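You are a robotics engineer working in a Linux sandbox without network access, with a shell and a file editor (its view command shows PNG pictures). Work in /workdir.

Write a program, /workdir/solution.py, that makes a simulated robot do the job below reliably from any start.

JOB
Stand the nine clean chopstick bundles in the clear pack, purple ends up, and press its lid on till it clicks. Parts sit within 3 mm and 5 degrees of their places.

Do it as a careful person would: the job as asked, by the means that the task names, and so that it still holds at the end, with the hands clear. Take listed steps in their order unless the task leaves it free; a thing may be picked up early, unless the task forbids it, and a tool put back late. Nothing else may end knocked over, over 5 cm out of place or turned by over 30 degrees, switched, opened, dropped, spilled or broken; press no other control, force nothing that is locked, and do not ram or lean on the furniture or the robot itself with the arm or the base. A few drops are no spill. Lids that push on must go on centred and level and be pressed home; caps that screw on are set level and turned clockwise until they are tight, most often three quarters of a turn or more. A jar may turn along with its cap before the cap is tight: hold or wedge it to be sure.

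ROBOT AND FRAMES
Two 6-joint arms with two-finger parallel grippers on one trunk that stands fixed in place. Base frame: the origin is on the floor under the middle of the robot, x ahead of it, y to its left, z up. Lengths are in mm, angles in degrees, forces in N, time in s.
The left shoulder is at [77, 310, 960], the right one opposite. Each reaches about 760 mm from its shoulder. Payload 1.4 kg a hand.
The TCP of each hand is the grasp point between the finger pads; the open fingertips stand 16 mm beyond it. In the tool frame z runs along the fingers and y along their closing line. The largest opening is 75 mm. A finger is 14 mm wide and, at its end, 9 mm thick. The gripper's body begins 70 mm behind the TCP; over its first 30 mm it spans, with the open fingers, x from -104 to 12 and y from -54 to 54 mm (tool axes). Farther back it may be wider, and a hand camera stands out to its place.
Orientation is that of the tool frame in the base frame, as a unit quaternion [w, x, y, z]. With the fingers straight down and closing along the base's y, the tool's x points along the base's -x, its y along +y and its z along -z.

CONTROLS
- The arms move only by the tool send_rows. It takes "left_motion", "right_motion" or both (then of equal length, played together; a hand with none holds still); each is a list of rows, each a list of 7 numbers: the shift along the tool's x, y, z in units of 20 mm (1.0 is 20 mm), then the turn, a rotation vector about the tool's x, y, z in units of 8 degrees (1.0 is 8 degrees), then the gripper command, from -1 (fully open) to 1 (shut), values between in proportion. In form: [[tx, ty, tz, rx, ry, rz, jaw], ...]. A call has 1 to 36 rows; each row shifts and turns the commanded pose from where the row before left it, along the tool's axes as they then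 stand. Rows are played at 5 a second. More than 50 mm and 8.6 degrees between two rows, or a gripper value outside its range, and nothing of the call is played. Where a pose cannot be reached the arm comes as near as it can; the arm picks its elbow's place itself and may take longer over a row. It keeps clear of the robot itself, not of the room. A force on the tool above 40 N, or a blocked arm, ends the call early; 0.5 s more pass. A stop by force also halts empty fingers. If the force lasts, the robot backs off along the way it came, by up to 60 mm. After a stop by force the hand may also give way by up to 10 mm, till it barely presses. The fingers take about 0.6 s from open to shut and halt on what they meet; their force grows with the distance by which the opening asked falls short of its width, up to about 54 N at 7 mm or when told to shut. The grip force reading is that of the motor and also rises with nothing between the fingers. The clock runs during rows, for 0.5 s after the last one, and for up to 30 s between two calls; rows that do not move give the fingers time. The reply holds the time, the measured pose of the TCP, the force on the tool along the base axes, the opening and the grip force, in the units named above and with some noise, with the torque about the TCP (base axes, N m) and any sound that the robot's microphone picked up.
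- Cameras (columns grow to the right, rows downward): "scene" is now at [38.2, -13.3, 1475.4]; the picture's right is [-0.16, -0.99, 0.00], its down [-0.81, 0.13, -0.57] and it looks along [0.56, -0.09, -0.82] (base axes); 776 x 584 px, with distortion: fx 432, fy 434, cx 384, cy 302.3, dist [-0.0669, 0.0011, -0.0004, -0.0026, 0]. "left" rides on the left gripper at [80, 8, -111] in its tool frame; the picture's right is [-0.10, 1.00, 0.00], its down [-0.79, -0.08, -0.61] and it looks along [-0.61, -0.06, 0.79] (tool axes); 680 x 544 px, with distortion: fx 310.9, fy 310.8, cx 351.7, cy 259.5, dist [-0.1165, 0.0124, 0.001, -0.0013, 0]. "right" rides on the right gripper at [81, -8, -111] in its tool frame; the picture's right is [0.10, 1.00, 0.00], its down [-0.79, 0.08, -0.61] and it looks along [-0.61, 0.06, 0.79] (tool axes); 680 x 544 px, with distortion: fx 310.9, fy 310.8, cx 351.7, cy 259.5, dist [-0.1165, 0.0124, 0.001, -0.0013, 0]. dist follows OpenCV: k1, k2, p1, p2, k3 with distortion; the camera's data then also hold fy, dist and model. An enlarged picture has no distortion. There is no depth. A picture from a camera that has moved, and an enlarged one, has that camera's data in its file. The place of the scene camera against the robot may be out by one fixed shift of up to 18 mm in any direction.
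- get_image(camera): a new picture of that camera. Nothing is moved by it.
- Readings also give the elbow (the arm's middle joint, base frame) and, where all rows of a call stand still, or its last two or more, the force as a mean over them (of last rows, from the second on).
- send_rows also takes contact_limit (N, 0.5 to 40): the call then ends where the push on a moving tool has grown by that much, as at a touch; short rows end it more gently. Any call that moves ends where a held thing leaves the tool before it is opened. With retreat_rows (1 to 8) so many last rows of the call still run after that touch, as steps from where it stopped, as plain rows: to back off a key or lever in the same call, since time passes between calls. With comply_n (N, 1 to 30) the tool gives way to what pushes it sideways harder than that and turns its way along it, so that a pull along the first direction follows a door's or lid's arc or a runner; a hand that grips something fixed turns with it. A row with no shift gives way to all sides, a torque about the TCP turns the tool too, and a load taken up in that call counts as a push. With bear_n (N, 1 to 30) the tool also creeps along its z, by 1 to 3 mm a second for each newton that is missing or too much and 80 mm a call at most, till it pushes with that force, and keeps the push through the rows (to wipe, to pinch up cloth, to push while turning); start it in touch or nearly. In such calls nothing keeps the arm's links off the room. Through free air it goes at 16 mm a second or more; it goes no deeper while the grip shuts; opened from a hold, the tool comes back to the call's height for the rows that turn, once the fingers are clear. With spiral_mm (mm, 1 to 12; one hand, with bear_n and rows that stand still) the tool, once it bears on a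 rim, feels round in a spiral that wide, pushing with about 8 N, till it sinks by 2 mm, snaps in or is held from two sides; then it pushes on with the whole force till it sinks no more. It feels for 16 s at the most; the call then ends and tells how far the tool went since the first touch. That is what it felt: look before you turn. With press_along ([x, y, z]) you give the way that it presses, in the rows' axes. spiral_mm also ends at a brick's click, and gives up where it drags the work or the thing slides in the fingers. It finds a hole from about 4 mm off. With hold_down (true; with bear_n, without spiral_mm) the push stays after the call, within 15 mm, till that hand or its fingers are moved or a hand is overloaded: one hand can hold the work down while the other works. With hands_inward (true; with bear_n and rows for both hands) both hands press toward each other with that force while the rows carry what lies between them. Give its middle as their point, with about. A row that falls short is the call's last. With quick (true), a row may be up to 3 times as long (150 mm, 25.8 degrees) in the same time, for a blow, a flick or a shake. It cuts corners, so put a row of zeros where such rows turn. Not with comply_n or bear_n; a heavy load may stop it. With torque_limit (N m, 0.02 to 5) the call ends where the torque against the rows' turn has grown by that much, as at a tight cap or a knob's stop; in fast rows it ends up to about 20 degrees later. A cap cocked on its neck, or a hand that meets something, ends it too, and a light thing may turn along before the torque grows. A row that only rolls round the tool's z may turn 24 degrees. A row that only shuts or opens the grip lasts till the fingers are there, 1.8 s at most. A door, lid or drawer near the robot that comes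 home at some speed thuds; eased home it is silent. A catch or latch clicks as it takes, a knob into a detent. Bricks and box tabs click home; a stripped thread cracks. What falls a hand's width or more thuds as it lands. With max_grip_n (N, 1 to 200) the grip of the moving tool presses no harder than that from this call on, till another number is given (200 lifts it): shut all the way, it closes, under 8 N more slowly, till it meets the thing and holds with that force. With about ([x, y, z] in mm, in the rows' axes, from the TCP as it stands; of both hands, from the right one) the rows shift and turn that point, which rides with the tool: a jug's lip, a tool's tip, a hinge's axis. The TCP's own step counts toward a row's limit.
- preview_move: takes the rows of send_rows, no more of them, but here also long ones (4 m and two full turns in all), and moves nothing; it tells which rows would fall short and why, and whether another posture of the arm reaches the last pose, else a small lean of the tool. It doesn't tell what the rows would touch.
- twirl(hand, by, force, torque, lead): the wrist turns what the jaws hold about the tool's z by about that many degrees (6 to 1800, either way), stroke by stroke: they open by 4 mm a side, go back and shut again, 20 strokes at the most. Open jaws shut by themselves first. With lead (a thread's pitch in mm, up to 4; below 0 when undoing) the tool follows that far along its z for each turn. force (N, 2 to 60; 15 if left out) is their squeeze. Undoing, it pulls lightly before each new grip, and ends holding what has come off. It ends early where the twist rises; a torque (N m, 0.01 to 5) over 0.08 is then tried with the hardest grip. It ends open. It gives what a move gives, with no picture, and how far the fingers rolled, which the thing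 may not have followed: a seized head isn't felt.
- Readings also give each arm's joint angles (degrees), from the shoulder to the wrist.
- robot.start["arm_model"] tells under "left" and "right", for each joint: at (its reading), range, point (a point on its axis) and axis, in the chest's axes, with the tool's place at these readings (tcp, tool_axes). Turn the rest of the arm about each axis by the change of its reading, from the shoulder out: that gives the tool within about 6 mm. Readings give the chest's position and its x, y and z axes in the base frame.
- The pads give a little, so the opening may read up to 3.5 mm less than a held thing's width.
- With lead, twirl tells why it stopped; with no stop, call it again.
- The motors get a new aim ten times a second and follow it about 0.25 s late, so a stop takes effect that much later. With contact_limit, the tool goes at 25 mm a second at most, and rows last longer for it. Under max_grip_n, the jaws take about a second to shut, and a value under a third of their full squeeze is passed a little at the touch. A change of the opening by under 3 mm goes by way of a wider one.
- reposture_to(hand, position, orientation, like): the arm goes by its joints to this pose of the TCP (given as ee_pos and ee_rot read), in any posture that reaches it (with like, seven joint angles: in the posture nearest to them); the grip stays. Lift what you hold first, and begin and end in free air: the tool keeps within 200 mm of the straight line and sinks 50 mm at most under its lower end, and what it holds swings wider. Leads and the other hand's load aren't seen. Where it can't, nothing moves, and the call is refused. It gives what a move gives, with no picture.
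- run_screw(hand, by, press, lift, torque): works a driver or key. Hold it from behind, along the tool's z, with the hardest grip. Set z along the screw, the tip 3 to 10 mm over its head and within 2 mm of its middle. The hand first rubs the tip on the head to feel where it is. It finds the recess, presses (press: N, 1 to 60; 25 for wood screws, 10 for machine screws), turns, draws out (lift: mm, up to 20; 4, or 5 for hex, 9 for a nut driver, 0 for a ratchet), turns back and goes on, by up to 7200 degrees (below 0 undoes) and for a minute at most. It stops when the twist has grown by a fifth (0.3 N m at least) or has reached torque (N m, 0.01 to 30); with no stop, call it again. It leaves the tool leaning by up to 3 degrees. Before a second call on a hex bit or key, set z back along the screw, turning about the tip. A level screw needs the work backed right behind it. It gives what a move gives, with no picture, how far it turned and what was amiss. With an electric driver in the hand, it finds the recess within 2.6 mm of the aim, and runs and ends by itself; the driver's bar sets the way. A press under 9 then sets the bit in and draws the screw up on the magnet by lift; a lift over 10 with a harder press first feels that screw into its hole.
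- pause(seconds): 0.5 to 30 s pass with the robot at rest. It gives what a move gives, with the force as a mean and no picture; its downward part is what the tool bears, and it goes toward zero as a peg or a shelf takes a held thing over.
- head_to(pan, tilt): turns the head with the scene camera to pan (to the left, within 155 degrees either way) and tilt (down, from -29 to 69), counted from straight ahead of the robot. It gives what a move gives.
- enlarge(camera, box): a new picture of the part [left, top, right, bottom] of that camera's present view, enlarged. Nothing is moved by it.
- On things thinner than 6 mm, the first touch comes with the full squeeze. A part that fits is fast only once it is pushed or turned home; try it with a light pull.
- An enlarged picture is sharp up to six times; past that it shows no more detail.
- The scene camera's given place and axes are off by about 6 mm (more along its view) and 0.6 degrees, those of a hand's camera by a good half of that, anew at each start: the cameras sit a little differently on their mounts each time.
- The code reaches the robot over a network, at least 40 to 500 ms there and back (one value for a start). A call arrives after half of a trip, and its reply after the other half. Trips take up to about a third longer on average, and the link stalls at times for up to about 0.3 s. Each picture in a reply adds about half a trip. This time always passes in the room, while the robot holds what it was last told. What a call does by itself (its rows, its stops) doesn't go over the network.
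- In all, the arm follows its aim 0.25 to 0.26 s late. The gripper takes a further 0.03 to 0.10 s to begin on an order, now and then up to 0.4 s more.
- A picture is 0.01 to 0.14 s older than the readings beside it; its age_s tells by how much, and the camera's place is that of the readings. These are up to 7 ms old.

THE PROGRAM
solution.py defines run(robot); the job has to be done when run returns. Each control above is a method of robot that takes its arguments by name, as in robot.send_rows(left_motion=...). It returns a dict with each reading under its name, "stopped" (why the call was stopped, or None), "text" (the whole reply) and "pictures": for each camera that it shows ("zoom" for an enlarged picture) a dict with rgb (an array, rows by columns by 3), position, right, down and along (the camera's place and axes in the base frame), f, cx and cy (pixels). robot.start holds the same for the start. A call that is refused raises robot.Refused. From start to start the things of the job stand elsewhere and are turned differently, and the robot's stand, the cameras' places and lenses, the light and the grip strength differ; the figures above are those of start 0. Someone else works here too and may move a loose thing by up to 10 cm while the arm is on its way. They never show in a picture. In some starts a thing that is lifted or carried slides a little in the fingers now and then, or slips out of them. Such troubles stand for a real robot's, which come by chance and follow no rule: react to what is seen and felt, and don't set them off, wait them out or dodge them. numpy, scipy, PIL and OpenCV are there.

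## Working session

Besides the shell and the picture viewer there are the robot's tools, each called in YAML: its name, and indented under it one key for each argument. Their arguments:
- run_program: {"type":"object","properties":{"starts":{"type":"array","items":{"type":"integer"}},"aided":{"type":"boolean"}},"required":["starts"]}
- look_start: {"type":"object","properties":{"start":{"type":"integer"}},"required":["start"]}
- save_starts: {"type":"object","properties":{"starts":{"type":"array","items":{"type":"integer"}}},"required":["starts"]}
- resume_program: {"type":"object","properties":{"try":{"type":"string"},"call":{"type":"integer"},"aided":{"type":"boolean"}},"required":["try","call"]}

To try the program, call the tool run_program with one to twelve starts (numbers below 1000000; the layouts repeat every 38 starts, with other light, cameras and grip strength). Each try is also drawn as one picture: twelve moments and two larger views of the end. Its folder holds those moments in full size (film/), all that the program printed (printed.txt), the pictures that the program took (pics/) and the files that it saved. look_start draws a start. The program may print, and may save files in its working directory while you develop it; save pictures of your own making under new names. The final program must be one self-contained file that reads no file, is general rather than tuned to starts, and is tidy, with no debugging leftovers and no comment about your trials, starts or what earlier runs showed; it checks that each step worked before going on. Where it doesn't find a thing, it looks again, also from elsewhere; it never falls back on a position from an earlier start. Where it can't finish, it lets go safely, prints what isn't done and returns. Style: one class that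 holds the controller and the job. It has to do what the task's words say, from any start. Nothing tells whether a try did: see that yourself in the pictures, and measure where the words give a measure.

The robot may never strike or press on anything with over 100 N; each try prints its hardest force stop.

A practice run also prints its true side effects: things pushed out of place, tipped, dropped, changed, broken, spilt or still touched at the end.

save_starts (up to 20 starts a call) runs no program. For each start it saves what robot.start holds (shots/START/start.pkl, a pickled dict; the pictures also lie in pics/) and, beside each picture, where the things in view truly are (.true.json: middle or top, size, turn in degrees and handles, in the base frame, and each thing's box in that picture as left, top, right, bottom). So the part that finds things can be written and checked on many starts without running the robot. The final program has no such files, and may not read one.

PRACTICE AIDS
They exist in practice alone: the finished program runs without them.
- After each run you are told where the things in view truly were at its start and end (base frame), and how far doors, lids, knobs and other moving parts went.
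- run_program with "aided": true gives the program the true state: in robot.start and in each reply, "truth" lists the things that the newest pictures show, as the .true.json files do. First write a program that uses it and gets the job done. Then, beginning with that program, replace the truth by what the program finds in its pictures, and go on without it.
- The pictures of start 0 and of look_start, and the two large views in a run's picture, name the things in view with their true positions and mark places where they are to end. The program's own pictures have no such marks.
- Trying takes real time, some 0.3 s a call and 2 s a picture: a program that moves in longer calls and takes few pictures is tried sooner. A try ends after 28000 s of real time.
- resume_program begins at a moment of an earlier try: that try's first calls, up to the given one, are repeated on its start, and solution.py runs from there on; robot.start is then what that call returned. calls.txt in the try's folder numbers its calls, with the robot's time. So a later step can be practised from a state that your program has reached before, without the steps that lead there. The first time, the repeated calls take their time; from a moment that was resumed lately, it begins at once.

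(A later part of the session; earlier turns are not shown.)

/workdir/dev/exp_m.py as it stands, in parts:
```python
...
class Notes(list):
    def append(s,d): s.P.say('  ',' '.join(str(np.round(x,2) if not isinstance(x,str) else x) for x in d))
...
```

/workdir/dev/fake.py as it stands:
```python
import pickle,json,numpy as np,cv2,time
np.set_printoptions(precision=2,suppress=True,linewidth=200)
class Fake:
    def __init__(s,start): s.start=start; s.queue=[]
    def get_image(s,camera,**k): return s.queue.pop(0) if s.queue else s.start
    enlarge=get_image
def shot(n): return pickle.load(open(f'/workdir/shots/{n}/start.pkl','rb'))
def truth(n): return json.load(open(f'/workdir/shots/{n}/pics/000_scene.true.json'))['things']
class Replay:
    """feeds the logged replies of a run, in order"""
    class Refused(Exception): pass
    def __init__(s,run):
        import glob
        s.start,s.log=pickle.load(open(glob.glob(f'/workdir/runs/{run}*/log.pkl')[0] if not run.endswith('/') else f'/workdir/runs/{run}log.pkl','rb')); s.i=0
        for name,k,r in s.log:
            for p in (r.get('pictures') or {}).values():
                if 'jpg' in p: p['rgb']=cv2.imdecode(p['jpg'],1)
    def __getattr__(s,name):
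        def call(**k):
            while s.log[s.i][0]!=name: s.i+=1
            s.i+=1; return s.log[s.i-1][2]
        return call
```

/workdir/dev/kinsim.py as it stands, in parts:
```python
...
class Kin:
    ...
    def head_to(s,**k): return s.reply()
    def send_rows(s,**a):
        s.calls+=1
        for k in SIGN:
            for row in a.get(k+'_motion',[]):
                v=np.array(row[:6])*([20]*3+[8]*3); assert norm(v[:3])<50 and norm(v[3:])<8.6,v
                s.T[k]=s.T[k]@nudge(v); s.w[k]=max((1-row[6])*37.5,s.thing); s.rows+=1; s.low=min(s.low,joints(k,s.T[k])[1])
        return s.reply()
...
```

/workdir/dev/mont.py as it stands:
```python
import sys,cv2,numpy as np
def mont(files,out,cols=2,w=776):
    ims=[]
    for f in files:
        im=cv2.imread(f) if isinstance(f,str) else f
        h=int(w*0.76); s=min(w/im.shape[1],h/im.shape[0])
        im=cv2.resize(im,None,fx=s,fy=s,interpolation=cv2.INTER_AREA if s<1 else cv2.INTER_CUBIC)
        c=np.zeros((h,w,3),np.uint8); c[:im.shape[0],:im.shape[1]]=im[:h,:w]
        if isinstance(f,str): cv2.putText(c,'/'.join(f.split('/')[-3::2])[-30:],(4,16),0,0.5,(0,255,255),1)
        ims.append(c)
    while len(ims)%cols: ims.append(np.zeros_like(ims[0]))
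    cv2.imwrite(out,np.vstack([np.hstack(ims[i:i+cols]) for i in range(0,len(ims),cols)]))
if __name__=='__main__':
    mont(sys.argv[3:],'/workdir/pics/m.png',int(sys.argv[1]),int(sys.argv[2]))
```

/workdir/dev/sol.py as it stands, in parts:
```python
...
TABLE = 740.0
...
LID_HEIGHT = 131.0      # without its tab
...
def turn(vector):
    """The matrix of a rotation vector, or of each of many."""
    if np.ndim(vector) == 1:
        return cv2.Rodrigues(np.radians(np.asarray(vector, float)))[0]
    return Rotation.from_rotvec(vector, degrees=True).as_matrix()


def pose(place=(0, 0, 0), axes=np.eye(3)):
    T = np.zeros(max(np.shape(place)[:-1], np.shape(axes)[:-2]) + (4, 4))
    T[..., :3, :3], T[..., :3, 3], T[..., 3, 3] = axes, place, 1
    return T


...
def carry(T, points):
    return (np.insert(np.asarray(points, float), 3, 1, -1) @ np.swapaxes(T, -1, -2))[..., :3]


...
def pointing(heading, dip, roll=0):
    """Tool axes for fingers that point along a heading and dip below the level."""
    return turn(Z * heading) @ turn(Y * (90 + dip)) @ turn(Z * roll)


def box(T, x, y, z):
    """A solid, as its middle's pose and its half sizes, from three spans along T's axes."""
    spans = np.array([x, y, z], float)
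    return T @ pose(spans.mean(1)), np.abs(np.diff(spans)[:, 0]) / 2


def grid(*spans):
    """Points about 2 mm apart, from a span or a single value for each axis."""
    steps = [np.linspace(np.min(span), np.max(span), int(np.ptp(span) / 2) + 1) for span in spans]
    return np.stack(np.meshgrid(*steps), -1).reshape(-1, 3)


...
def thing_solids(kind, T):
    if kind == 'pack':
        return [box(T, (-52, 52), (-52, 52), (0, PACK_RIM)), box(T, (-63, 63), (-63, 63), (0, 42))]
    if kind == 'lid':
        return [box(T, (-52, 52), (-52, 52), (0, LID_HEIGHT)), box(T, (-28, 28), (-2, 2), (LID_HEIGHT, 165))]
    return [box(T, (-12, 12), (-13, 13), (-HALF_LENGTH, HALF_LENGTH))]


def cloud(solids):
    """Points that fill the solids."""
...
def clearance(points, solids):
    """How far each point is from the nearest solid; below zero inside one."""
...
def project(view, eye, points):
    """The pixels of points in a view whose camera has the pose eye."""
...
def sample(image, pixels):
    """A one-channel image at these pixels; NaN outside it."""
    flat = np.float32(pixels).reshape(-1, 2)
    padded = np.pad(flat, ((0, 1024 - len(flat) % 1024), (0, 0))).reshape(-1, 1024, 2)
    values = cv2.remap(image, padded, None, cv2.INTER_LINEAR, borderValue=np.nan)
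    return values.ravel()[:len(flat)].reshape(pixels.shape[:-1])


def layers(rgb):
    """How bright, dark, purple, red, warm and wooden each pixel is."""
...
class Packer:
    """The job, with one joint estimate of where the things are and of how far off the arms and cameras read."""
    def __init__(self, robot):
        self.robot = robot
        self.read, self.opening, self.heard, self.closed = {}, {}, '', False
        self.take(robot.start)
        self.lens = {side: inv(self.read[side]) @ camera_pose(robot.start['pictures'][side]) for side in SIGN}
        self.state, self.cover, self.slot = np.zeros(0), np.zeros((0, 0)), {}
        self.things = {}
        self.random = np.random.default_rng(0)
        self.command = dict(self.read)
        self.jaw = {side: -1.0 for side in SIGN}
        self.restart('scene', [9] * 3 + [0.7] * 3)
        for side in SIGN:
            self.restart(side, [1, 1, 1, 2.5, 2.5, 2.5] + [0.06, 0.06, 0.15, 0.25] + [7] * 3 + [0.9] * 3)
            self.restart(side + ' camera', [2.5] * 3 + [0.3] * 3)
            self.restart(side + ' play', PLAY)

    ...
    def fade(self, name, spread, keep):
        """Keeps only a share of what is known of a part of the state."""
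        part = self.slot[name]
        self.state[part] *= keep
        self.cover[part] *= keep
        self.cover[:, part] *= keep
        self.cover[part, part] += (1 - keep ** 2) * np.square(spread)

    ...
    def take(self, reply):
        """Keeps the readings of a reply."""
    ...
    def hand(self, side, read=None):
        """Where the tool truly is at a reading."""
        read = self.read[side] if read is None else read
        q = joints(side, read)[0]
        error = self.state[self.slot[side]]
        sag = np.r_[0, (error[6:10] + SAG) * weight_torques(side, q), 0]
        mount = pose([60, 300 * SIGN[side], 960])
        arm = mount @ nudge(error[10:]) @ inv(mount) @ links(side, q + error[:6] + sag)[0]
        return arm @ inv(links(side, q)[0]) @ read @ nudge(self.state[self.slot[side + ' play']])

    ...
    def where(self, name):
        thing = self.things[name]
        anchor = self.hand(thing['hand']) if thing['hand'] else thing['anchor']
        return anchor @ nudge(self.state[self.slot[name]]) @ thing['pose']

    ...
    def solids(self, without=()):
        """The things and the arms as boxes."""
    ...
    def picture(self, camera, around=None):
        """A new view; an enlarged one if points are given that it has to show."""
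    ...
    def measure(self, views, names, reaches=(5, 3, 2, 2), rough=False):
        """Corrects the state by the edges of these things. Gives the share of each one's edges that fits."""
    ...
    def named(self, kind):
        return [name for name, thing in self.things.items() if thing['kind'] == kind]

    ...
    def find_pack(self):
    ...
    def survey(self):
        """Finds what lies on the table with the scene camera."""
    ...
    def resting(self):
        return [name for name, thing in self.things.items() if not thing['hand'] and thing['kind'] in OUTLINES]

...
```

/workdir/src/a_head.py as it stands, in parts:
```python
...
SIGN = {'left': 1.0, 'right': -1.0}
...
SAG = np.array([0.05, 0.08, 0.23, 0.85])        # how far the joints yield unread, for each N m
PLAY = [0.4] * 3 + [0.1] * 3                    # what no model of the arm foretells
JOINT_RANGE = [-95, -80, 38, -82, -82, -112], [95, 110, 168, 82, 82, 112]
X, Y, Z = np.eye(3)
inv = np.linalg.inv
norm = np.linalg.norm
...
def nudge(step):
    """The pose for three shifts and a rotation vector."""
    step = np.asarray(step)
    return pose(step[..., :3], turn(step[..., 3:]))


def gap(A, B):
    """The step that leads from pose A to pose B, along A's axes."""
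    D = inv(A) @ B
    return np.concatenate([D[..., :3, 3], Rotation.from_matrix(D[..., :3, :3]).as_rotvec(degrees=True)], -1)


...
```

View /workdir/pics/m.png

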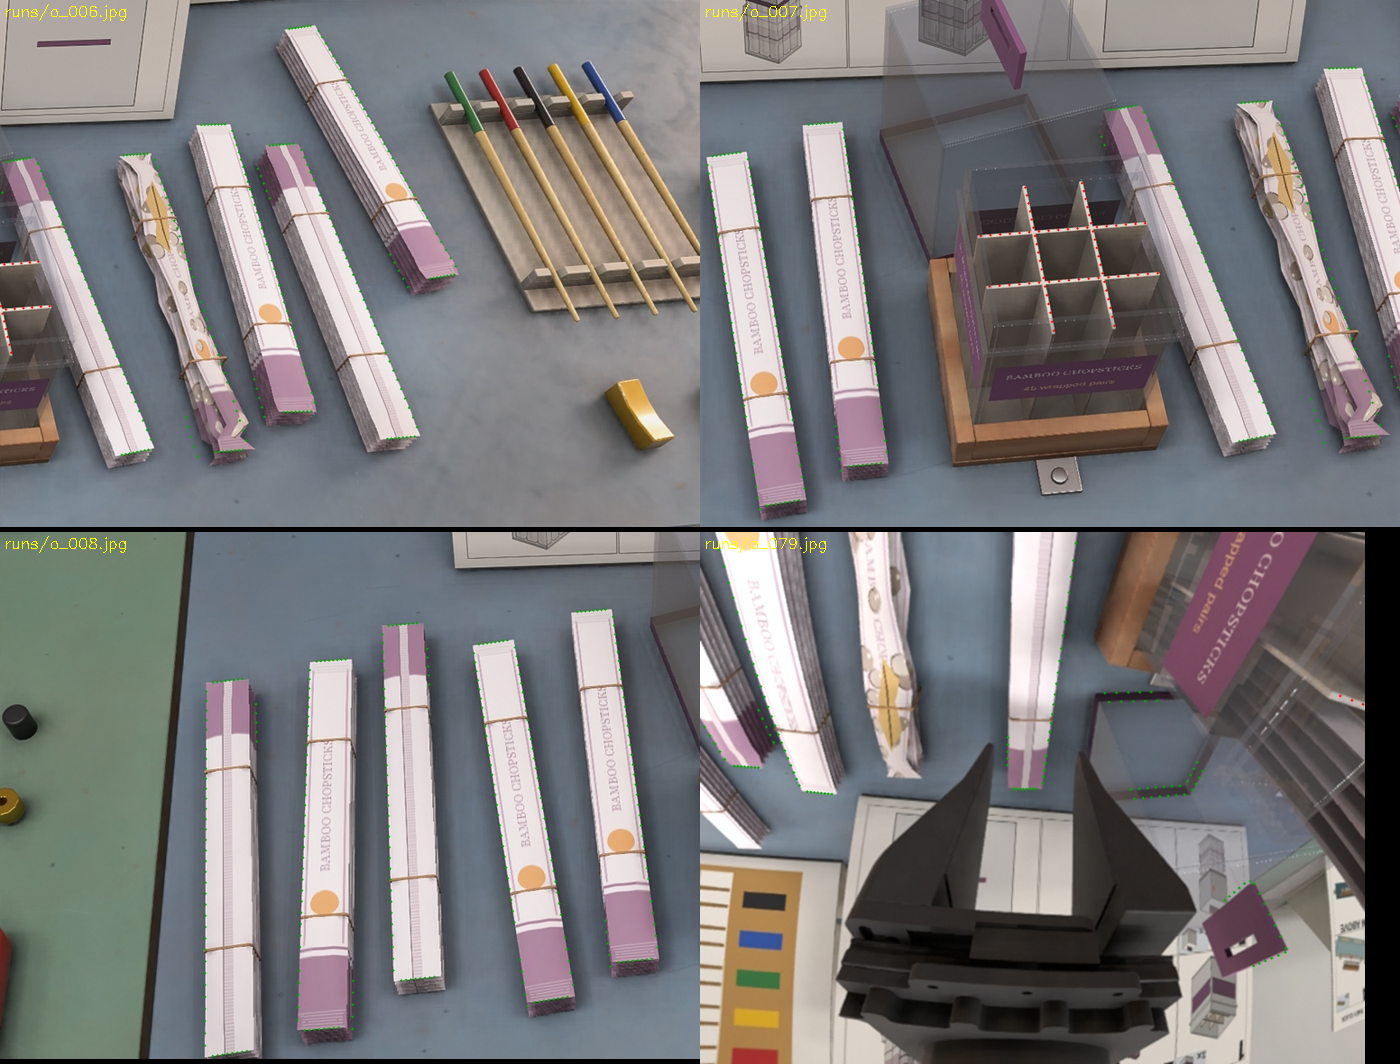

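```bash
cd /workdir/dev; sleep 240; cat > m8.py <<'E'
import re,numpy as np
np.set_printoptions(precision=2,suppress=True,linewidth=160)
A=[];B=[];S=[]
for l in open('/tmp/m7.txt'):
    m=re.findall(r'\[([^\]]*)\]',l)
    if len(m)==2: A.append(list(map(float,m[0].split()))); B.append(list(map(float,m[1].split()))); S.append(1 if l.split()[1]=='l' else -1)
A,B,S=map(np.array,(A,B,S)); print(len(A),A.mean(0),A.std(0))
F=np.c_[A[:,3:6],A[:,3]*S,A[:,4]*S,np.ones(len(A)),S]
C=np.linalg.lstsq(F,B,rcond=None)[0]; print(C); print((B-F@C).std(0))
F=np.c_[A[:,3:6],np.ones(len(A))]
C=np.linalg.lstsq(F,B,rcond=None)[0]; print(C); print((B-F@C).std(0))
print(np.corrcoef(np.c_[A[:,:3],B-F@C].T))
E
python3 m8.py; ls m7.pkl
```

```text
32 [ 0.06 -0.08  0.02 -0.72 -0.31  0.61] [0.25 0.48 0.53 2.64 1.63 1.94]
[[ 3.91  0.28 -0.6  -0.04  0.01 -0.01]
 [ 0.3  -1.5   0.17  0.01 -0.07 -0.12]
 [-0.04 -0.49  0.36  0.03  0.04 -0.01]
 [-0.13 -0.34  0.28 -0.01  0.03  0.02]
 [ 0.2   0.66  0.03  0.02  0.15 -0.05]
 [-0.41 -0.56 -1.94 -0.01 -1.05  0.05]
 [-0.81 -0.36  0.44  0.05 -0.02  0.04]]
[2.2  1.84 2.34 0.2  0.34 0.14]
[[ 3.99  0.47 -0.79 -0.03 -0.01 -0.02]
 [ 0.18 -1.48  0.26  0.03 -0.05 -0.12]
 [-0.1  -0.54  0.28  0.03 -0.01 -0.  ]
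 [-0.29 -0.14 -1.96  0.01 -0.97  0.02]]
[2.35 2.16 2.42 0.21 0.42 0.17]
[[ 1.    0.01  0.05 -0.   -0.49  0.11 -0.08 -0.23  0.52]
 [ 0.01  1.   -0.42 -0.34 -0.04 -0.1  -0.4  -0.69  0.11]
 [ 0.05 -0.42  1.    0.85 -0.24  0.24 -0.03  0.03  0.13]
 [-0.   -0.34  0.85  1.   -0.17  0.43 -0.08  0.08 -0.04]
 [-0.49 -0.04 -0.24 -0.17  1.   -0.29  0.13  0.16 -0.86]
 [ 0.11 -0.1   0.24  0.43 -0.29  1.    0.29  0.32  0.16]
 [-0.08 -0.4  -0.03 -0.08  0.13  0.29  1.    0.28 -0.17]
 [-0.23 -0.69  0.03  0.08  0.16  0.32  0.28  1.   -0.14]
 [ 0.52  0.11  0.13 -0.04 -0.86  0.16 -0.17 -0.14  1.  ]]
m7.pkl
```

```bash
cd /workdir; cp -r src dev/src_025; python3 - <<'E'
import re
p='src/a_head.py'; s=open(p).read()
s=s.replace("""PLAY = [0.4] * 3 + [0.1] * 3                    # what no model of the arm foretells
""","""DROOP = np.array([0, 0, -2, 0, -1, 0])          # of an arm as a whole, against its readings
LEVERS = np.array([[4, 0, -0.75, 0, 0, 0], [0, -1.5, 0, 0, 0, 0], [0, -0.5, 0, 0, 0, 0]])
PLAY = [0.4] * 3 + [0.1] * 3                    # what no model of the arm foretells
""")
open(p,'w').write(s)
p='src/c_core.py'; s=open(p).read()
s=s.replace("[1, 1, 1, 2.5, 2.5, 2.5] + [0.06, 0.06, 0.15, 0.25] + [7] * 3 + [0.9] * 3","[0.5, 0.7, 0.8, 3.2, 2.2, 2.2] + [0.06, 0.06, 0.15, 0.25] + [3.5] * 3 + [0.5] * 3")
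s=s.replace("mount @ nudge(error[10:]) @ inv(mount)","mount @ nudge(DROOP + error[10:] + error[3:6] @ LEVERS) @ inv(mount)")
open(p,'w').write(s)
E
dev/mk.sh exp_h; cd dev; export OMP_NUM_THREADS=1 OPENBLAS_NUM_THREADS=1
cat > m9.py <<'E'
# replays the calibration and the first hover of logged runs with the present priors
from fake import *
import sys,glob
from sol import *
from multiprocessing import Pool
def go(run):
    rp=Replay(run+'/'); P=Packer(rp); P.debug=[]
    P.take(rp.send_rows()); P.take(rp.head_to()); P.find_pack(); P.survey(); o=[run]; n0=0
    for i,(n,k,r) in enumerate(rp.log,1):
        if n=='send_rows':
            before=dict(P.read); P.take(r)
            for s in SIGN:
                if s+'_motion' in k: P.fade(s+' play',PLAY,0)
        if n=='get_image' and k['camera'] in SIGN:
            s=k['camera']; rp.i=i-1; v=P.picture(s); h=P.hand(s); n0+=1
            sh=P.measure([v],P.resting(),*([(8,5,3,2)] if n0<5 else []),rough=n0<5); f=[x for d in sh.values() for x in d.values()]
            g=gap(h,P.hand(s)); o.append('%s%.2f/%.0f/%.1f'%(s[0],np.mean(f),norm(g[:3]),norm(g[3:])))
            if n0==5: break
    pk=P.where('pack')[:2,3]; print(*o,'pack off',(pk-[round((pk[0]-35)/50)*50+35,round(pk[1]/50)*50]).round(1),flush=True)
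if __name__=='__main__':
    Pool(2).map(go,[f.split('/')[2] for f in sorted(glob.glob('../runs/02[13]_*/log.pkl'))],1)
E
time python3 m9.py
```

```text
021_start43 l0.83/10/5.2 l0.84/1/0.4 r0.82/4/5.7 r0.81/4/0.5 r0.82/5/0.3 pack off [-7.   1.1]
021_start39 l0.71/5/2.3 l0.81/3/0.3 r0.84/11/6.9 r0.86/2/0.4 r0.89/6/0.2 pack off [-5.4  3.7]
021_start46 l0.89/12/0.5 l0.91/1/0.2 r0.89/8/5.0 r0.85/2/0.5 l0.85/2/0.1 pack off [-8.3 -7.9]
021_start49 l0.82/10/2.2 l0.79/3/0.3 r0.77/10/1.3 r0.80/2/0.1 r0.78/6/0.5 pack off [10.2 -7.1]
021_start53 l0.85/17/4.6 l0.85/5/0.6 r0.82/8/1.0 r0.77/3/0.4 r0.83/3/0.1 pack off [ 6.4 -3.6]
021_start57 l0.77/14/2.6 l0.75/2/0.1 r0.85/13/2.0 r0.76/3/0.2 l0.81/2/0.0 pack off [ 7.3 10.3]
021_start62 l0.83/7/2.4 l0.91/1/0.4 r0.90/9/3.7 r0.91/3/0.1 l0.92/2/0.1 pack off [2.5 0.6]
021_start66 l0.83/8/2.1 l0.86/4/0.2 r0.75/11/1.3 r0.73/5/0.3 r0.85/3/0.2 pack off [ 5.5 -7.4]
023_start107 l0.82/7/2.4 l0.85/1/0.5 r0.83/10/3.5 r0.87/5/0.4 r0.92/2/0.0 pack off [-3.4  8.7]
023_start77 l0.80/7/1.9 l0.90/2/0.2 r0.85/9/7.2 r0.86/1/0.1 r0.86/10/0.3 pack off [-0.5 -3.4]
023_start79 l0.78/8/4.6 l0.74/5/0.4 r0.79/5/1.1 r0.83/5/0.2 l0.93/2/0.1 pack off [-6.3 -5.7]
023_start80 l0.84/10/2.2 l0.91/4/0.3 r0.85/11/4.3 r0.94/3/0.4 r0.71/1/0.1 pack off [6.3 7.1]
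023_start84 l0.71/4/0.8 l0.82/2/0.5 r0.87/6/4.4 r0.84/1/0.9 l0.78/1/0.1 pack off [4.6 0.4]
023_start88 l0.78/3/3.6 l0.84/2/0.7 r0.87/5/1.8 r0.88/3/0.5 r0.82/2/0.2 pack off [2.7 7.3]
023_start89 l0.77/19/4.0 l0.75/2/0.5 r0.77/10/6.4 r0.76/3/0.2 l0.76/1/0.3 pack off [ 8.2 -9. ]
023_start99 l0.86/13/2.9 l0.90/2/0.4 r0.86/11/2.5 r0.81/3/0.2 r0.79/3/0.4 pack off [10.3 -5. ]
real	3m58.357s
user	7m17.669s
sys	0m2.396s
```

```bash
cd /workdir/dev; export OMP_NUM_THREADS=1 OPENBLAS_NUM_THREADS=1
cat > hunt2.py <<'E'
from fake import *
from sol import *
import sys
from multiprocessing import Pool
def rings(radius, *heights):
    return np.array([turn(Z * angle) @ [radius, 0, height] for height in heights for angle in range(0, 360, 60)])
def square(height):
    return np.array([turn(Z * angle) @ [52, along, height] for angle in range(0, 360, 90) for along in range(-45, 46, 15)])
def plate(xs, heights):
    return np.array([[x, 0, LID_HEIGHT + height] for x in xs for height in heights])
MARKS = {'bundle': [('purple', 2, rings(9, 85, 100, 115)), ('purple', -1, rings(7, 55, 72)), ('purple', -0.5, rings(7, 132)),
                    ('table', -3, rings(10, *range(-115, 116, 23))), ('table', 1, rings(21, *range(-100, 101, 40))), ('table', 0.3, rings(6, -134, 134))],
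         'lid': [('purple', 2, plate((-24, -16, 16, 24), (4, 12, 21, 30))), ('purple', -2, np.vstack([plate((-38, 38), (5, 17, 29)), plate((-20, 0, 20), (-10, 44))])),
                 ('dark', 2, square(6)), ('dark', -1, square(22)), ('dark', -1, square(-10)),
                 ('purple', 2, square(6)), ('purple', -1, square(22)), ('purple', -1, square(-10))]}
SPOT={'bundle':Z*100,'lid':Z*(LID_HEIGHT+17)}
def attitudes(kind):
    if kind=='bundle':
        return np.array([pointing(h,d) for d in (0,6,-6,12,-12,*range(-90,-12,8),*range(18,60,8)) for h in np.arange(0,360,6/max(np.cos(np.radians(d)),.1))])
    return np.array([pointing(h,d,r) for d,rolls in ((-90,(0,)),(0,(0,90))) for r in rolls for h in range(0,360,8)])
class H(Packer):
    def __init__(s): s.random=np.random.default_rng(0); s.debug=[]
    def fix(self, view):
        eye=view['eye']
        pixels = project(view, eye, carry(self.where('pack'), grid((-130, 290), (-350, 350), 0)[::23]))
        red, dark = sample(view['red'], pixels), sample(view['dark'], pixels)
        bare = red < np.nanpercentile(red, 50)
        dark = view['dark'] - np.median(dark[bare])
        other = np.max([(view['red'] - np.median(red[bare])) / 0.05, -dark / 0.25, dark / 0.7], 0)
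        return dict(view, table=np.float32(np.clip(1.5 - other, 0, 1)), purple=np.clip(view['purple'],0,0.5), dark=np.clip(dark,0,0.6))
    def blank(self, views, solid):
        for view in views:
            hull=cv2.convexHull(np.int32(project(view,view['eye'],cloud([solid]))))
            cv2.fillConvexPoly(view['purple'],hull,0)
    def likeness(self, views, kind, poses, marks=None):
        total=0
        for layer,weight,points in marks or MARKS[kind]:
            points=carry(poses,points)
            for view in views:
                total=total+weight*np.nan_to_num(sample(view[layer],project(view,view['eye'],points)),nan=0.1).mean(-1)
        return total
    def spots(self,views,count):
        points=np.moveaxis(np.mgrid[-260:330:7,-460:440:7,6:430:7],0,-1)+self.where('pack')[:3,3]
        value=sum(np.nan_to_num(sample(cv2.GaussianBlur(view['purple'],(0,0),2),project(view,view['eye'],points))) for view in views)
        peaks=value==ndimage.maximum_filter(value,5)
        points=points[peaks][np.argsort(-value[peaks])[:300]]
        return points[clearance(points,self.solids(without=SIGN))>0][:count]
    def fit(self,views,kind,spot,turns):
        poses=pose(spot-turns@SPOT[kind],turns)
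        poses=poses[carry(poses,cloud(thing_solids(kind,pose()))[::7])[...,2].min(1)>TABLE-20]
        if not len(poses): return pose()
        for spread in (1,1,.7,.5,.3,.2):
            T=poses[self.likeness(views,kind,poses).argmax()]
            poses=T@pose(SPOT[kind])@nudge(self.random.normal(size=(100,6))*np.linspace(0,spread,100)[:,None]*[5,5,5,4,4,4])@pose(-SPOT[kind])
        return T
    def hunt(self,views,kind,count,least):
        turns=attitudes(kind); found=[]
        for _ in range(3):
            poses=np.array([self.fit(views,kind,spot,turns) for spot in self.spots(views,8+count-len(found))])
            while len(found)<count:
                values=self.likeness(views,kind,poses); T=poses[values.argmax()]
                if values.max()<least: break
                found.append((values.max(),self.likeness(views,kind,T,MARKS[kind][:1]),T))
                poses=np.delete(poses,values.argmax(),0)
                self.blank(views,box(T,(-16,16),(-16,16),(74,126)) if kind=='bundle' else box(T,(-30,30),(-5,5),(128,168)))
            if len(found)==count: break
        return found
def load(r,k):
    D=pickle.load(open(f'/workdir/runs/023_start{r}/drops.pkl','rb'))[k]
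    P=H(); P.__dict__.update(D[0]['P']); truth={}
    for d in D:
        for t in d['truth']: truth[tuple(t['centre'])]=t
    views=[P.fix(dict(d,**layers(cv2.imdecode(d['jpg'],1)))) for d in D]
    for n in list(P.things):
        if P.things[n]['kind'] not in('pack','standing'): del P.things[n]
    pk=P.where('pack')[:3,3]; off=pk-[*[t for t in truth.values() if t['name']=='clear pack'][0]['centre'][:2],740]
    return P,views,[t for t in truth.values() if 'bundle' in t['name'] and not(t['centre'][2]==872) or 'lid' in t['name']],off
def one(a):
    r,k=map(int,a.split(':')); P,views,truth,off=load(r,k); t0=time.time(); views=[views[0]]+views[4:]; out=[a]
    P.blank(views,box(P.where('pack'),(-52,52),(-52,52),(50,105)))
    for n in P.named('standing'): P.blank(views,box(P.where(n),(-16,16),(-16,16),(74,126)))
    for kind in('bundle','lid'):
        T0=[t for t in truth if kind in t['name']]; o=[]; hit=set()
        for v,p,T in P.hunt(views,kind,len(T0)+1,1.5):
            c=carry(T,Z*(82 if kind=='lid' else 0))-off; t=min(T0,key=lambda t:norm(c-t['centre'])); e=c-t['centre']
            o.append('%.1f/%.1f%s'%(v,p,'X' if norm(e)>15 or id(t) in hit else '(%d|%d)'%(norm(e),round(min(abs(np.degrees(np.arccos(T[2,2]))-x) for x in (t.get('tilt',0),180-t.get('tilt',0)))))))
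            if norm(e)<=15: hit.add(id(t))
        out+=['\n  ',kind,len(T0),*o,*['MISS%s'%np.round(np.r_[t['centre']+off-P.where('pack')[:3,3],t.get('tilt',0)]) for t in T0 if id(t) not in hit]]
    print(*out,'%.0fs'%(time.time()-t0),flush=True)
if __name__=='__main__':
    Pool(2).map(one,sys.argv[1:] or '77:4 79:0 80:4 84:0 84:1 84:2 84:3 88:0 89:4 99:0 107:0'.split(),1)
E
time python3 hunt2.py
```

```text
79:0 
   bundle 7 5.0/3.3(2|1) 4.7/2.3(3|1) 4.3/2.6(7|1) 3.5/2.3(9|0) 3.2/2.1(3|6) 3.1/2.5(2|4) 2.3/0.0X 2.0/0.1X MISS[   4. -368.   12.   90.] 
   lid 1 2.3/1.2X MISS[170.   9.  82.   0.] 9s
77:4 
   bundle 10 6.6/4.0(6|2) 6.0/3.9(7|2) 5.7/3.3(6|1) 5.6/3.6(7|0) 5.5/3.7(7|1) 5.4/3.0(1|1) 4.3/2.9(4|1) 4.1/2.9(6|0) 3.9/2.8(6|1) 3.8/2.9(2|0) 2.3/2.2X 
   lid 1 1.8/1.3X MISS[223. -65.  52.  90.] 11s
80:4 
   bundle 10 5.9/4.1(3|1) 5.7/3.9(4|1) 5.3/3.3(3|1) 4.9/3.7(4|1) 4.8/3.2(3|2) 4.4/4.3X 3.7/2.9(8|2) 3.5/2.7(2|2) 3.5/3.6(13|5) 3.7/2.9(9|1) 3.5/3.2X MISS[ 56. 120.  12.  90.] 
   lid 1 1.8/0.9X 1.5/2.1X MISS[ 147. -119.   94.   16.] 8s
84:0 
   bundle 9 6.5/4.0(3|0) 5.9/3.8(7|0) 5.8/3.2(4|1) 5.8/3.6(3|2) 5.2/3.6(8|0) 4.4/3.0(3|2) 4.0/2.0(6|1) 3.8/2.7(2|2) 3.4/2.6(10|1) 2.7/0.0X 
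   lid 1 3.2/1.2X MISS[171.  19.  82.   0.] 8s
84:2 
   bundle 9 6.0/3.8(6|1) 5.8/3.2(3|1) 5.1/3.4(10|1) 4.2/3.0(6|0) 3.7/1.8(7|1) 3.6/2.7(12|1) 3.4/2.7X 3.1/2.1(6|1) 2.6/0.0X 1.8/0.0X MISS[ 34. 126.  92. 133.] MISS[ 21. 187.  84.  52.] 
   lid 1 1.8/1.0X MISS[171.  20.  82.   0.] 9s
84:1 
   bundle 9 6.1/3.8(6|0) 5.9/3.2(4|1) 5.6/3.3(6|0) 5.1/3.4(9|0) 4.3/2.9(2|1) 3.8/2.9(2|1) 3.7/1.7(4|2) 3.5/2.7(14|2) 3.4/2.5(3|3) 2.7/0.0X 
   lid 1 1.9/1.4X MISS[171.  19.  82.   0.] 11s
88:0 
   bundle 10 6.1/3.6(4|1) 6.1/3.6(3|2) 5.9/3.4(5|1) 5.9/3.6(6|1) 5.9/3.5(4|0) 5.8/3.7(3|1) 5.3/2.9(1|1) 4.5/2.8(4|0) 3.9/2.7(9|1) 2.8/3.1X 2.6/0.0X MISS[   5. -366.   12.   90.] 
   lid 1 MISS[234.   1.  82.   0.] 9s
84:3 
   bundle 9 5.9/3.8(7|0) 5.7/3.1(2|1) 5.4/3.7(1|1) 5.1/3.4(9|0) 3.9/3.2X 3.4/2.6(9|1) 3.3/1.7(7|1) 3.2/2.7(3|6) 2.7/2.7X 2.6/0.0X MISS[ 40. 169.  31.  99.] MISS[ 30.  -7. 248.  13.] 
   lid 1 1.9/1.0X MISS[171.  20.  82.   0.] 10s
99:0 
   bundle 10 6.1/4.0(3|0) 5.5/3.5(6|2) 5.5/3.3(8|0) 5.4/3.6(3|1) 5.1/2.7(1|0) 4.6/3.0(6|0) 4.6/2.9(2|4) 4.2/3.2(10|4) 3.4/2.5(1|2) 3.3/2.4(6|1) 2.3/0.0X 
   lid 1 4.5/1.6(4|3) 2.2/0.0X 6s
89:4 
   bundle 10 6.8/4.2(6|1) 5.9/3.9(2|0) 5.8/3.5(1|1) 5.6/3.7(5|0) 5.5/3.7(7|1) 5.4/3.4(4|2) 4.3/3.4(5|0) 3.9/3.0(5|2) 2.9/3.0X 2.7/0.0X 2.4/0.0X MISS[ 66. 286.  12.  90.] MISS[  28. -368.   12.   90.] 
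   lid 1 2.7/2.2X 1.7/1.2X MISS[147. -17.  54.  90.] 8s
107:0 
   bundle 7 5.5/3.1(3|0) 5.4/3.0(6|2) 5.3/3.7(4|0) 4.7/3.3(6|1) 3.5/2.7(7|1) 3.5/2.6(2|2) 2.5/0.0X 2.4/0.0X MISS[  30. -367.   12.   90.] 
   lid 1 MISS[178. -10.  82.   0.] 8s
real	0m56.772s
user	1m32.893s
sys	0m5.202s
```

```bash
cd /workdir/dev; export OMP_NUM_THREADS=1 OPENBLAS_NUM_THREADS=1
cat > hv.py <<'E'
from hunt2 import *
from mont import mont
r,k=map(int,sys.argv[1].split(':')); P,views,truth,off=load(r,k); ims=[]
for v in [views[0]]+views[4:]:
    im=cv2.imdecode(v['jpg'],1)[...,::-1].copy()
    for t in truth:
        if 'lid' in t['name'] and t['tilt']<3:
            T=pose([*(t['centre']+off)[:2],TABLE],turn(Z*t['yaw']))
            for p in project(v,v['eye'],carry(T,np.vstack([MARKS['lid'][0][2],square(6)]))): cv2.circle(im,tuple(np.int32(p).tolist()),1,(0,255,0),-1)
    ev=np.uint8(np.dstack([v['table']*120,v['dark']*0,v['purple']*500]).clip(0,255))
    ims+=[im,ev]
mont(ims,'/workdir/pics/m.png',4,480)
E
python3 hv.py 88:0
```

```text
(no output)
```

View /workdir/pics/m.png

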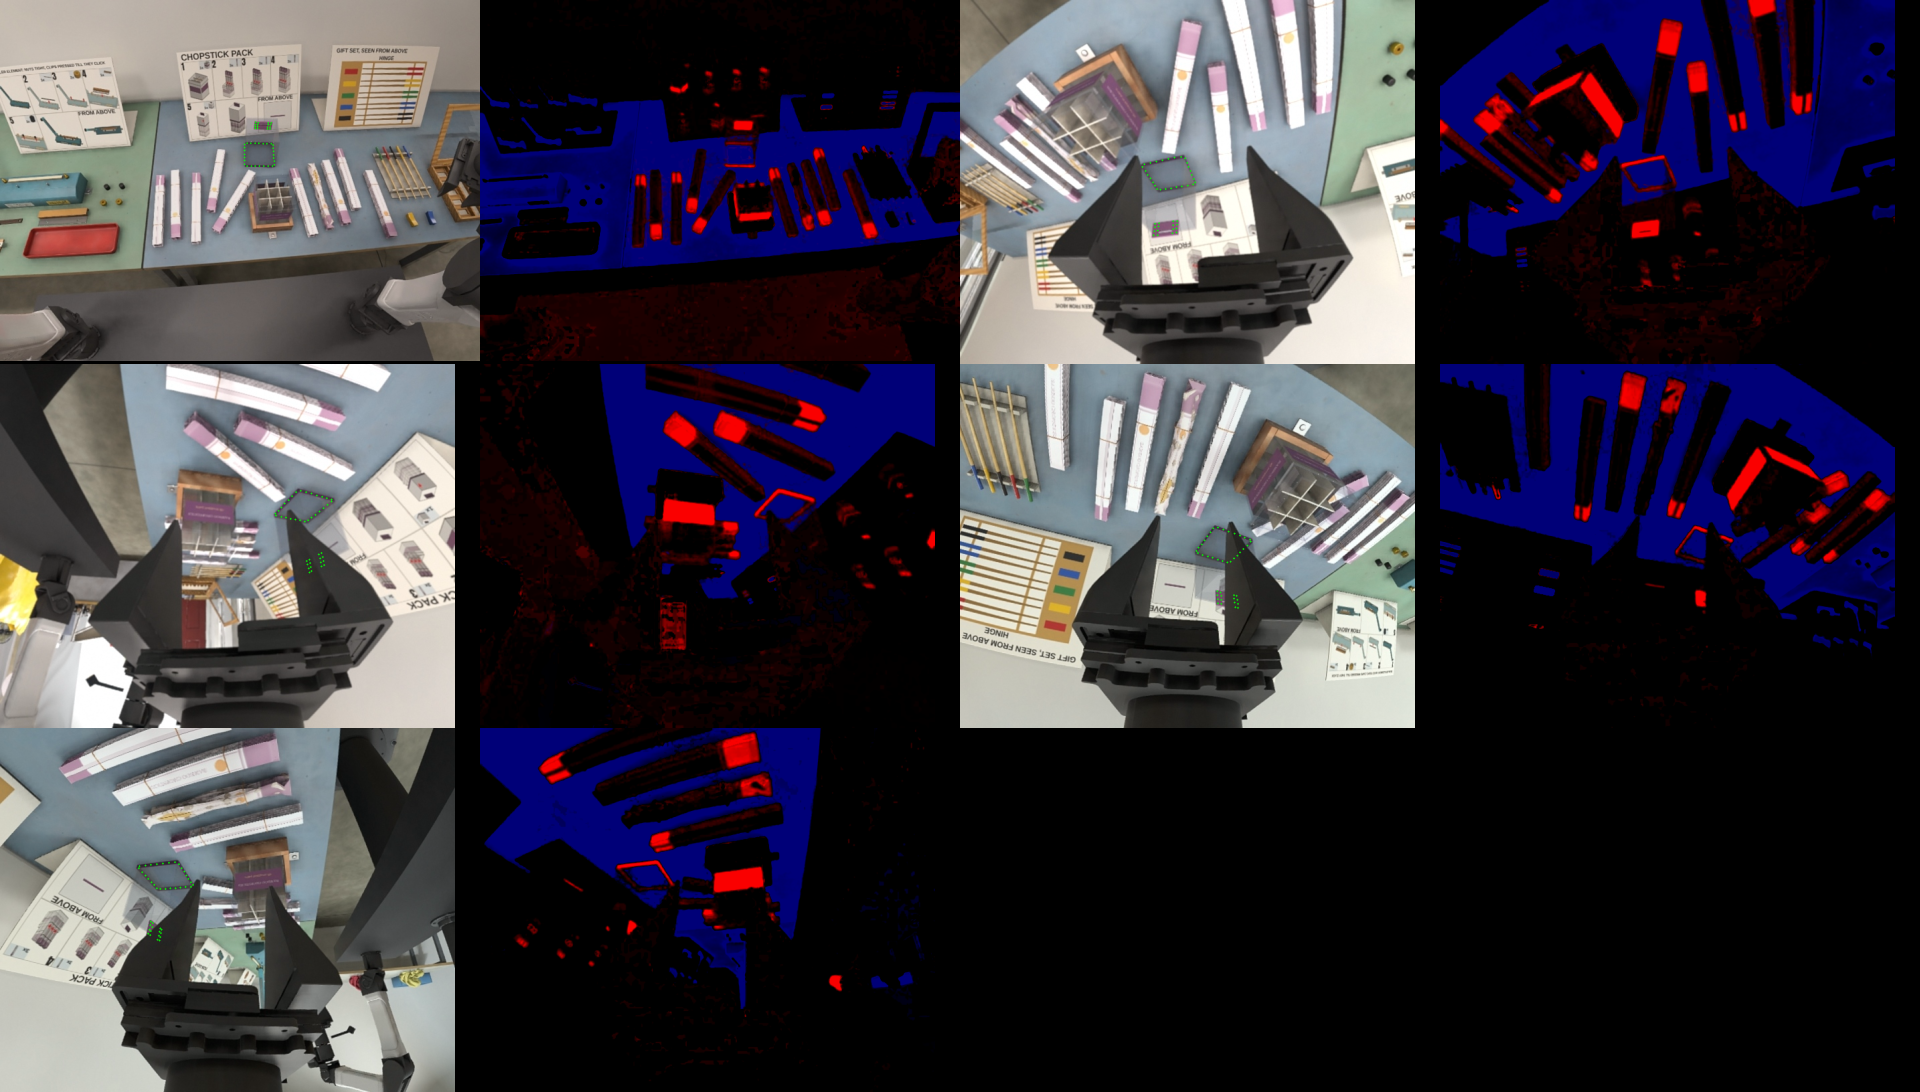

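```bash
cd /workdir/dev; export OMP_NUM_THREADS=1 OPENBLAS_NUM_THREADS=1
python3 - <<'E'
s=open('hunt2.py').read()
a=s.index("MARKS ="); b=s.index("SPOT=")
s=s[:a]+'''MARKS = {'bundle': [('purple', 1, rings(9, 85, 100, 115)), ('purple', -0.5, rings(7, 55, 72)), ('purple', -0.25, rings(7, 132)),
                    ('table', -2, rings(9, *range(-115, 116, 23))), ('table', 0.7, rings(21, *range(-100, 101, 40))), ('table', 0.2, rings(6, -134, 134))],
         'lid': [('purple', 0.7, plate((-24, -16, 16, 24), (4, 12, 21, 30))), ('table', -0.7, plate((-24, -16, 16, 24), (4, 12, 21, 30))),
                 ('purple', -0.7, np.vstack([plate((-38, 38), (5, 17, 29)), plate((-20, 0, 20), (-10, 44))])),
                 ('purple', 2, square(6)), ('purple', -1, square(22)), ('purple', -1, square(-10)),
                 ('table', -0.6, square(6)), ('table', 0.3, square(22)), ('table', 0.3, square(-10))]}
'''+s[b:]
a=s.index("    def fix("); b=s.index("def load(")
s=s[:a]+'''    def fix(self, view):
        eye=view['eye']
        pixels = project(view, eye, carry(self.where('pack'), grid((-130, 290), (-350, 350), 0)[::23]))
        red, dark = sample(view['red'], pixels), sample(view['dark'], pixels)
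        bare = red < np.nanpercentile(red, 50)
        dark = view['dark'] - np.median(dark[bare])
        other = np.maximum((view['red'] - np.median(red[bare])) / 0.05, -dark / 0.25)
        black = ndimage.binary_opening(dark > 0.5, np.ones((15,15))) & (view['purple']<0.25)
        return dict(view, table=np.where(black,np.nan,np.clip(1.5 - other, 0, 1)).astype(np.float32), purple=np.where(black,np.nan,np.clip(2*view['purple'],0,1)).astype(np.float32))
    def blank(self, views, solid, value=np.nan):
        for view in views:
            hull=cv2.convexHull(np.int32(project(view,view['eye'],cloud([solid]))))
            cv2.fillConvexPoly(view['purple'],hull,value)
    def likeness(self, views, marks, poses, stride=1):
        total=0
        for layer,weight,points in marks:
            points=carry(poses,points[::stride])
            values=np.array([sample(view[layer],project(view,view['eye'],points)) for view in views])
            total=total+weight*np.nansum(values,0).mean(-1)/(1+np.isfinite(values).sum(0).mean(-1))
        return total
    def spots(self,views,count):
        points=np.moveaxis(np.mgrid[-260:330:7,-460:440:7,6:430:7],0,-1)+self.where('pack')[:3,3]
        value=sum(np.nan_to_num(sample(cv2.GaussianBlur(np.nan_to_num(view['purple']-0.5*view['table']),(0,0),2),project(view,view['eye'],points))) for view in views)
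        peaks=value==ndimage.maximum_filter(value,3)
        points=points[peaks][np.argsort(-value[peaks])[:1000]]
        return points[clearance(points,self.solids(without=SIGN))>0][:count]
    def fits(self,views,kind,count):
        turns=attitudes(kind); seeds=[]; marks=MARKS[kind]
        depths=(cloud(thing_solids(kind,pose()))-SPOT[kind])@turns[:,2].T
        for spot in self.spots(views,200):
            poses=pose(spot-turns@SPOT[kind],turns)[spot[2]+depths.min(0)>TABLE-20]
            if len(poses):
                poses=poses[self.likeness(views,marks,poses,7).argsort()[-12:]]
                values=self.likeness(views,marks,poses); seeds.append((values.max(),poses[values.argmax()]))
        kept=[]
        for value,T in sorted(seeds,key=lambda s:-s[0]):
            if len(kept)<count and all(norm((T-U)[:3,3])>20 for U in kept): kept.append(T)
        for T in kept:
            for spread in (1,1,1,.7,.5,.3,.2):
                poses=T@pose(SPOT[kind])@nudge(self.random.normal(size=(100,6))*np.linspace(0,spread,100)[:,None]*[5,5,5,4,4,4])@pose(-SPOT[kind])
                T=poses[self.likeness(views,marks,poses).argmax()]
            yield T
    def hunt(self,views,kind,count,least):
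        found=[]
        for _ in range(2):
            poses=np.array(list(self.fits(views,kind,12+2*(count-len(found)))))
            while len(found)<count:
                values=self.likeness(views,MARKS[kind],poses); T=poses[values.argmax()]
                if values.max()<least: break
                found.append((values.max(),self.likeness(views,MARKS[kind][:1],T),T))
                poses=np.delete(poses,values.argmax(),0)
                self.blank(views,box(T,(-15,15),(-15,15),(76,124)) if kind=='bundle' else box(T,(-30,30),(-5,5),(128,168)),0)
            if len(found)==count: break
        return found
'''+s[b:]
s=s.replace("(-52,52),(-52,52),(50,105)","(-54,54),(-54,54),(40,120)").replace("len(T0)+1,1.5)","len(T0)+1,0.2)").replace("'%.1f/%.1f%s'%(v,p,","'%d/%d%s'%(v*100,p*100,").replace("'X' if norm(e)>15 or id(t) in hit","'X%s'%np.round(carry(T,SPOT[kind])-P.where('pack')[:3,3]).astype(int) if norm(e)>15 or id(t) in hit")
open('hunt2.py','w').write(s)
E
time python3 hunt2.py
```

```text
77:4 
   bundle 10 109/76(5|0) 102/76(3|0) 90/72(4|1) 90/70(2|1) 90/62(5|1) 89/67(7|1) 87/62(7|1) 86/56(2|1) 84/59(7|1) 76/53(6|1) 45/46X[ 258 -126   62] 
   lid 1 37/4X[293 -21  67] 30/30X[-223  374  219] MISS[223. -65.  52.  90.] 20s
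79:0 
   bundle 7 90/67(4|1) 77/61(7|1) 76/44(3|0) 70/45(6|0) 59/38(7|1) 58/53(14|4) 57/37(5|2) 55/49X[-244  370  219] 
   lid 1 36/12(5|8) 32/9X[259   9  70] 23s
80:4 
   bundle 10 97/75(4|0) 97/75(4|1) 87/64(8|1) 86/73(3|0) 85/61(1|0) 83/68(8|1) 80/71X[ 155 -103  158] 76/55(6|1) 76/60(7|2) 73/54(5|1) 57/61X[ 45 270  44] MISS[ 40. 172.  42.  93.] 
   lid 1 58/4X[ 164 -102  144] 33/33X[-260  434  217] MISS[ 147. -119.   94.   16.] 21s
84:0 
   bundle 9 105/74(2|0) 102/76(6|1) 93/70(3|0) 88/57(4|1) 86/60(5|1) 86/68(9|1) 83/56(8|1) 79/54(5|2) 73/48(7|1) 49/50X[177  28 143] 
   lid 1 94/5(1|4) 39/0X[260 -14  50] 24s
84:1 
   bundle 9 102/76(5|1) 92/70(2|2) 89/59(3|1) 86/69(10|1) 84/55(7|0) 82/56(9|0) 79/56(9|2) 70/46(8|1) 57/55X[172  31 151] 47/45X[ 44 200  48] MISS[ 38. 124.  92. 133.] 
   lid 1 86/4(1|3) 31/0X[261  -6  57] 21s
84:2 
   bundle 9 100/76(6|0) 89/60(4|1) 87/70(8|0) 82/57(11|1) 71/48(7|1) 70/49(6|2) 65/53(8|1) 62/55X[ 10 113 137] 57/58X[185  26 141] 32/0X[ -49 -175   13] MISS[ 34. 126.  92. 133.] MISS[ 21. 187.  84.  52.] 
   lid 1 44/2X[183  10 132] 21/6X[283  64  41] MISS[171.  20.  82.   0.] 20s
84:3 
   bundle 9 100/76(7|1) 88/62(4|0) 86/57(3|1) 85/68(10|1) 80/56(9|0) 72/68(6|2) 68/66(12|3) 68/68X[ 28 -25 337] 58/56X[185  29 143] 44/43X[208 -96  14] MISS[ 30.  -7. 248.  13.] MISS[101. -99.  12.  90.] 
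   lid 1 92/4(3|4) 85/0X[178  12 146] 20s
88:0 
   bundle 10 102/73(4|0) 102/72(4|2) 98/74(5|2) 93/67(4|0) 91/58(2|3) 88/62(5|0) 85/58(6|1) 82/52(2|1) 74/56(4|1) 73/48(2|1) 57/59X[237  -8 148] 
   lid 1 102/16(8|7) 76/0X[246  16 134] 21s
89:4 
   bundle 10 107/77(6|0) 101/78(2|0) 91/70(7|0) 90/61(1|1) 86/61(6|0) 84/63(8|0) 84/66(2|3) 82/65(1|1) 74/52(4|2) 62/64X[-203   65   13] 46/49X[-248  400  227] MISS[-110.   76.   12.   90.] 
   lid 1 25/6X[ 312 -157   72] 24/13X[ -65 -144  405] MISS[147. -17.  54.  90.] 21s
99:0 
   bundle 10 99/73(5|0) 92/67(5|0) 92/72(3|1) 85/61(2|1) 81/58(7|0) 80/52(2|0) 80/61(5|0) 79/51(8|1) 74/50(1|2) 72/55(5|4) 63/49X[-221  323  231] 
   lid 1 133/43(1|1) 83/0X[166  23 147] 21s
107:0 
   bundle 7 97/73(5|1) 85/54(3|0) 84/65(5|0) 82/57(7|0) 79/51(3|4) 78/57(5|0) 71/62X[-92 298   8] 62/48X[-236  344  233] MISS[  4. 283.  12.  90.] 
   lid 1 74/16(4|4) 48/7X[161  -9 164] 19s
real	2m15.027s
user	4m7.176s
sys	0m3.505s
```

```bash
cd /workdir/dev; export OMP_NUM_THREADS=1 OPENBLAS_NUM_THREADS=1
python3 - <<'E'
s=open('hunt2.py').read()
s=s.replace("for kind in('bundle','lid'):","for kind in('lid','bundle'):")
s=s.replace("[spot[2]+depths.min(0)>TABLE-20]","[(spot[2]+depths.min(0)>TABLE-20)&((spot[2]+depths.min(0)<TABLE+45)|(norm((spot-self.where('pack')[:3,3])[:2])<130))]")
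s=s.replace("P.hunt(views,kind,len(T0)+1,0.2)","P.hunt(views,kind,len(T0)+(kind=='bundle'),0.2)")
s=s.replace("'X%s'%np.round(carry(T,SPOT[kind])-P.where('pack')[:3,3]).astype(int)","'X%s'%np.round(np.r_[c+off-P.where('pack')[:3,3],np.degrees(np.arccos(T[2,2]))]).astype(int)")
open('hunt2.py','w').write(s)
E
time python3 hunt2.py
```

```text
79:0 
   lid 1 110/23(2|2) 
   bundle 7 89/67(2|0) 77/59(9|0) 76/44(3|0) 69/45(10|1) 62/38(5|2) 58/53X[ 35 174  47 105] 57/37(6|3) 51/47X[-209  378  127   22] MISS[ 42. 171.  30.  99.] 18s
77:4 
   lid 1 42/11X[  14 -193   66   90] MISS[223. -65.  52.  90.] 
   bundle 10 108/76(5|1) 103/75(3|0) 90/70(2|1) 89/67(5|0) 89/71(5|0) 86/56(2|1) 86/60(4|2) 79/51(7|0) 76/47(6|2) 76/52(7|0) 54/41X[-189  372  131   24] 21s
80:4 
   lid 1 123/49(3|3) 
   bundle 10 97/75(5|1) 97/75(4|1) 87/63(1|0) 87/74(3|0) 86/62(5|0) 85/69(6|0) 79/63(6|1) 74/54(10|1) 72/53(5|2) 58/62(8|2) 52/50X[-244  353  123   13] 19s
84:0 
   lid 1 94/20(9|4) 
   bundle 9 105/75(3|0) 102/76(6|0) 94/71(3|0) 88/56(4|0) 87/61(6|1) 86/68(9|0) 84/57(8|1) 78/55(3|1) 73/48(6|1) 32/0X[  52 -172   14   90] 21s
84:1 
   lid 1 130/41(3|0) 
   bundle 9 102/76(6|0) 92/70(1|1) 87/56(4|1) 85/68(11|1) 83/53(5|1) 82/56(10|0) 77/54(4|3) 72/46(7|0) 48/46X[ 20 131 113 133] 31/0X[  51 -172   14   91] MISS[ 38. 124.  92. 133.] 17s
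84:2 
   lid 1 127/41(2|1) 
   bundle 9 100/76(6|0) 87/58(4|0) 87/69(9|0) 83/57(11|1) 74/48(7|0) 70/49(6|1) 65/53(4|0) 61/55X[-20  34  83  57] 32/0X[  52 -172   11   91] 22/0X[  -9 -361  109   39] MISS[ 34. 126.  92. 133.] MISS[ 21. 187.  84.  52.] 18s
84:3 
   lid 1 136/41(3|1) 
   bundle 9 99/76(7|1) 91/62(4|1) 87/55(4|1) 85/68(9|1) 81/57(9|0) 73/68(8|2) 69/66(12|4) 68/68X[ 15  73 350  97] 42/45X[281 -38  45 107] 33/25X[300 150  95  36] MISS[ 30.  -7. 248.  13.] MISS[101. -99.  12.  90.] 14s
88:0 
   lid 1 130/31(4|3) 
   bundle 10 102/73(3|2) 101/73(4|0) 98/73(3|0) 92/67(4|1) 91/57(2|3) 89/62(3|0) 87/58(5|0) 84/55(3|1) 74/50(7|1) 74/56(4|1) 35/21X[91 78 15 94] 15s
89:4 
   lid 1 72/9X[110 129  54  89] MISS[147. -17.  54.  90.] 
   bundle 10 107/77(7|1) 100/78(2|1) 91/72(6|0) 89/62(2|1) 87/62(5|0) 83/63(4|2) 81/65(2|2) 74/52(3|3) 70/46(9|0) 61/66X[-217  161   33  101] 54/50X[-205  403  130   23] MISS[-110.   76.   12.   90.] 16s
99:0 
   lid 1 128/42(1|1) 
   bundle 10 100/73(5|0) 93/72(3|1) 85/61(2|2) 83/57(8|1) 81/57(7|0) 80/60(7|1) 80/52(3|0) 79/52(6|1) 74/50(0|2) 71/54(3|3) 63/49X[-191  346  138   22] 14s
107:0 
   lid 1 87/21(7|4) 
   bundle 7 97/73(4|0) 85/54(4|0) 83/64(5|1) 81/56(7|0) 78/51(5|3) 78/58(5|1) 70/60X[  8 318  17  96] 63/48X[-202  366  144   27] MISS[  4. 283.  12.  90.] 12s
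real	1m48.780s
user	3m20.303s
sys	0m3.451s
```

```bash
cd /workdir/dev; export OMP_NUM_THREADS=1 OPENBLAS_NUM_THREADS=1
cat > hv.py <<'E'
from hunt2 import *
from mont import mont
ims=[]
for a in sys.argv[1:]:
  r,k=map(int,a.split(':')); P,views,truth,off=load(r,k); views=[views[0]]+views[4:]
  P.blank(views,box(P.where('pack'),(-54,54),(-54,54),(40,120)))
  for v in views:
    im=cv2.imdecode(v['jpg'],1)[...,::-1].copy()
    ev=np.uint8(np.dstack([np.nan_to_num(v['table'])*120,np.isnan(v['purple'])*70,np.nan_to_num(v['purple'])*255]).clip(0,255))
    if v['camera']=='scene': im,ev=im[130:480,130:600].copy(),ev[130:480,130:600].copy()
    ims+=[im,ev]
mont(ims,'/workdir/pics/m.png',4,480)
E
python3 hv.py 89:4
```

```text
(no output)
```

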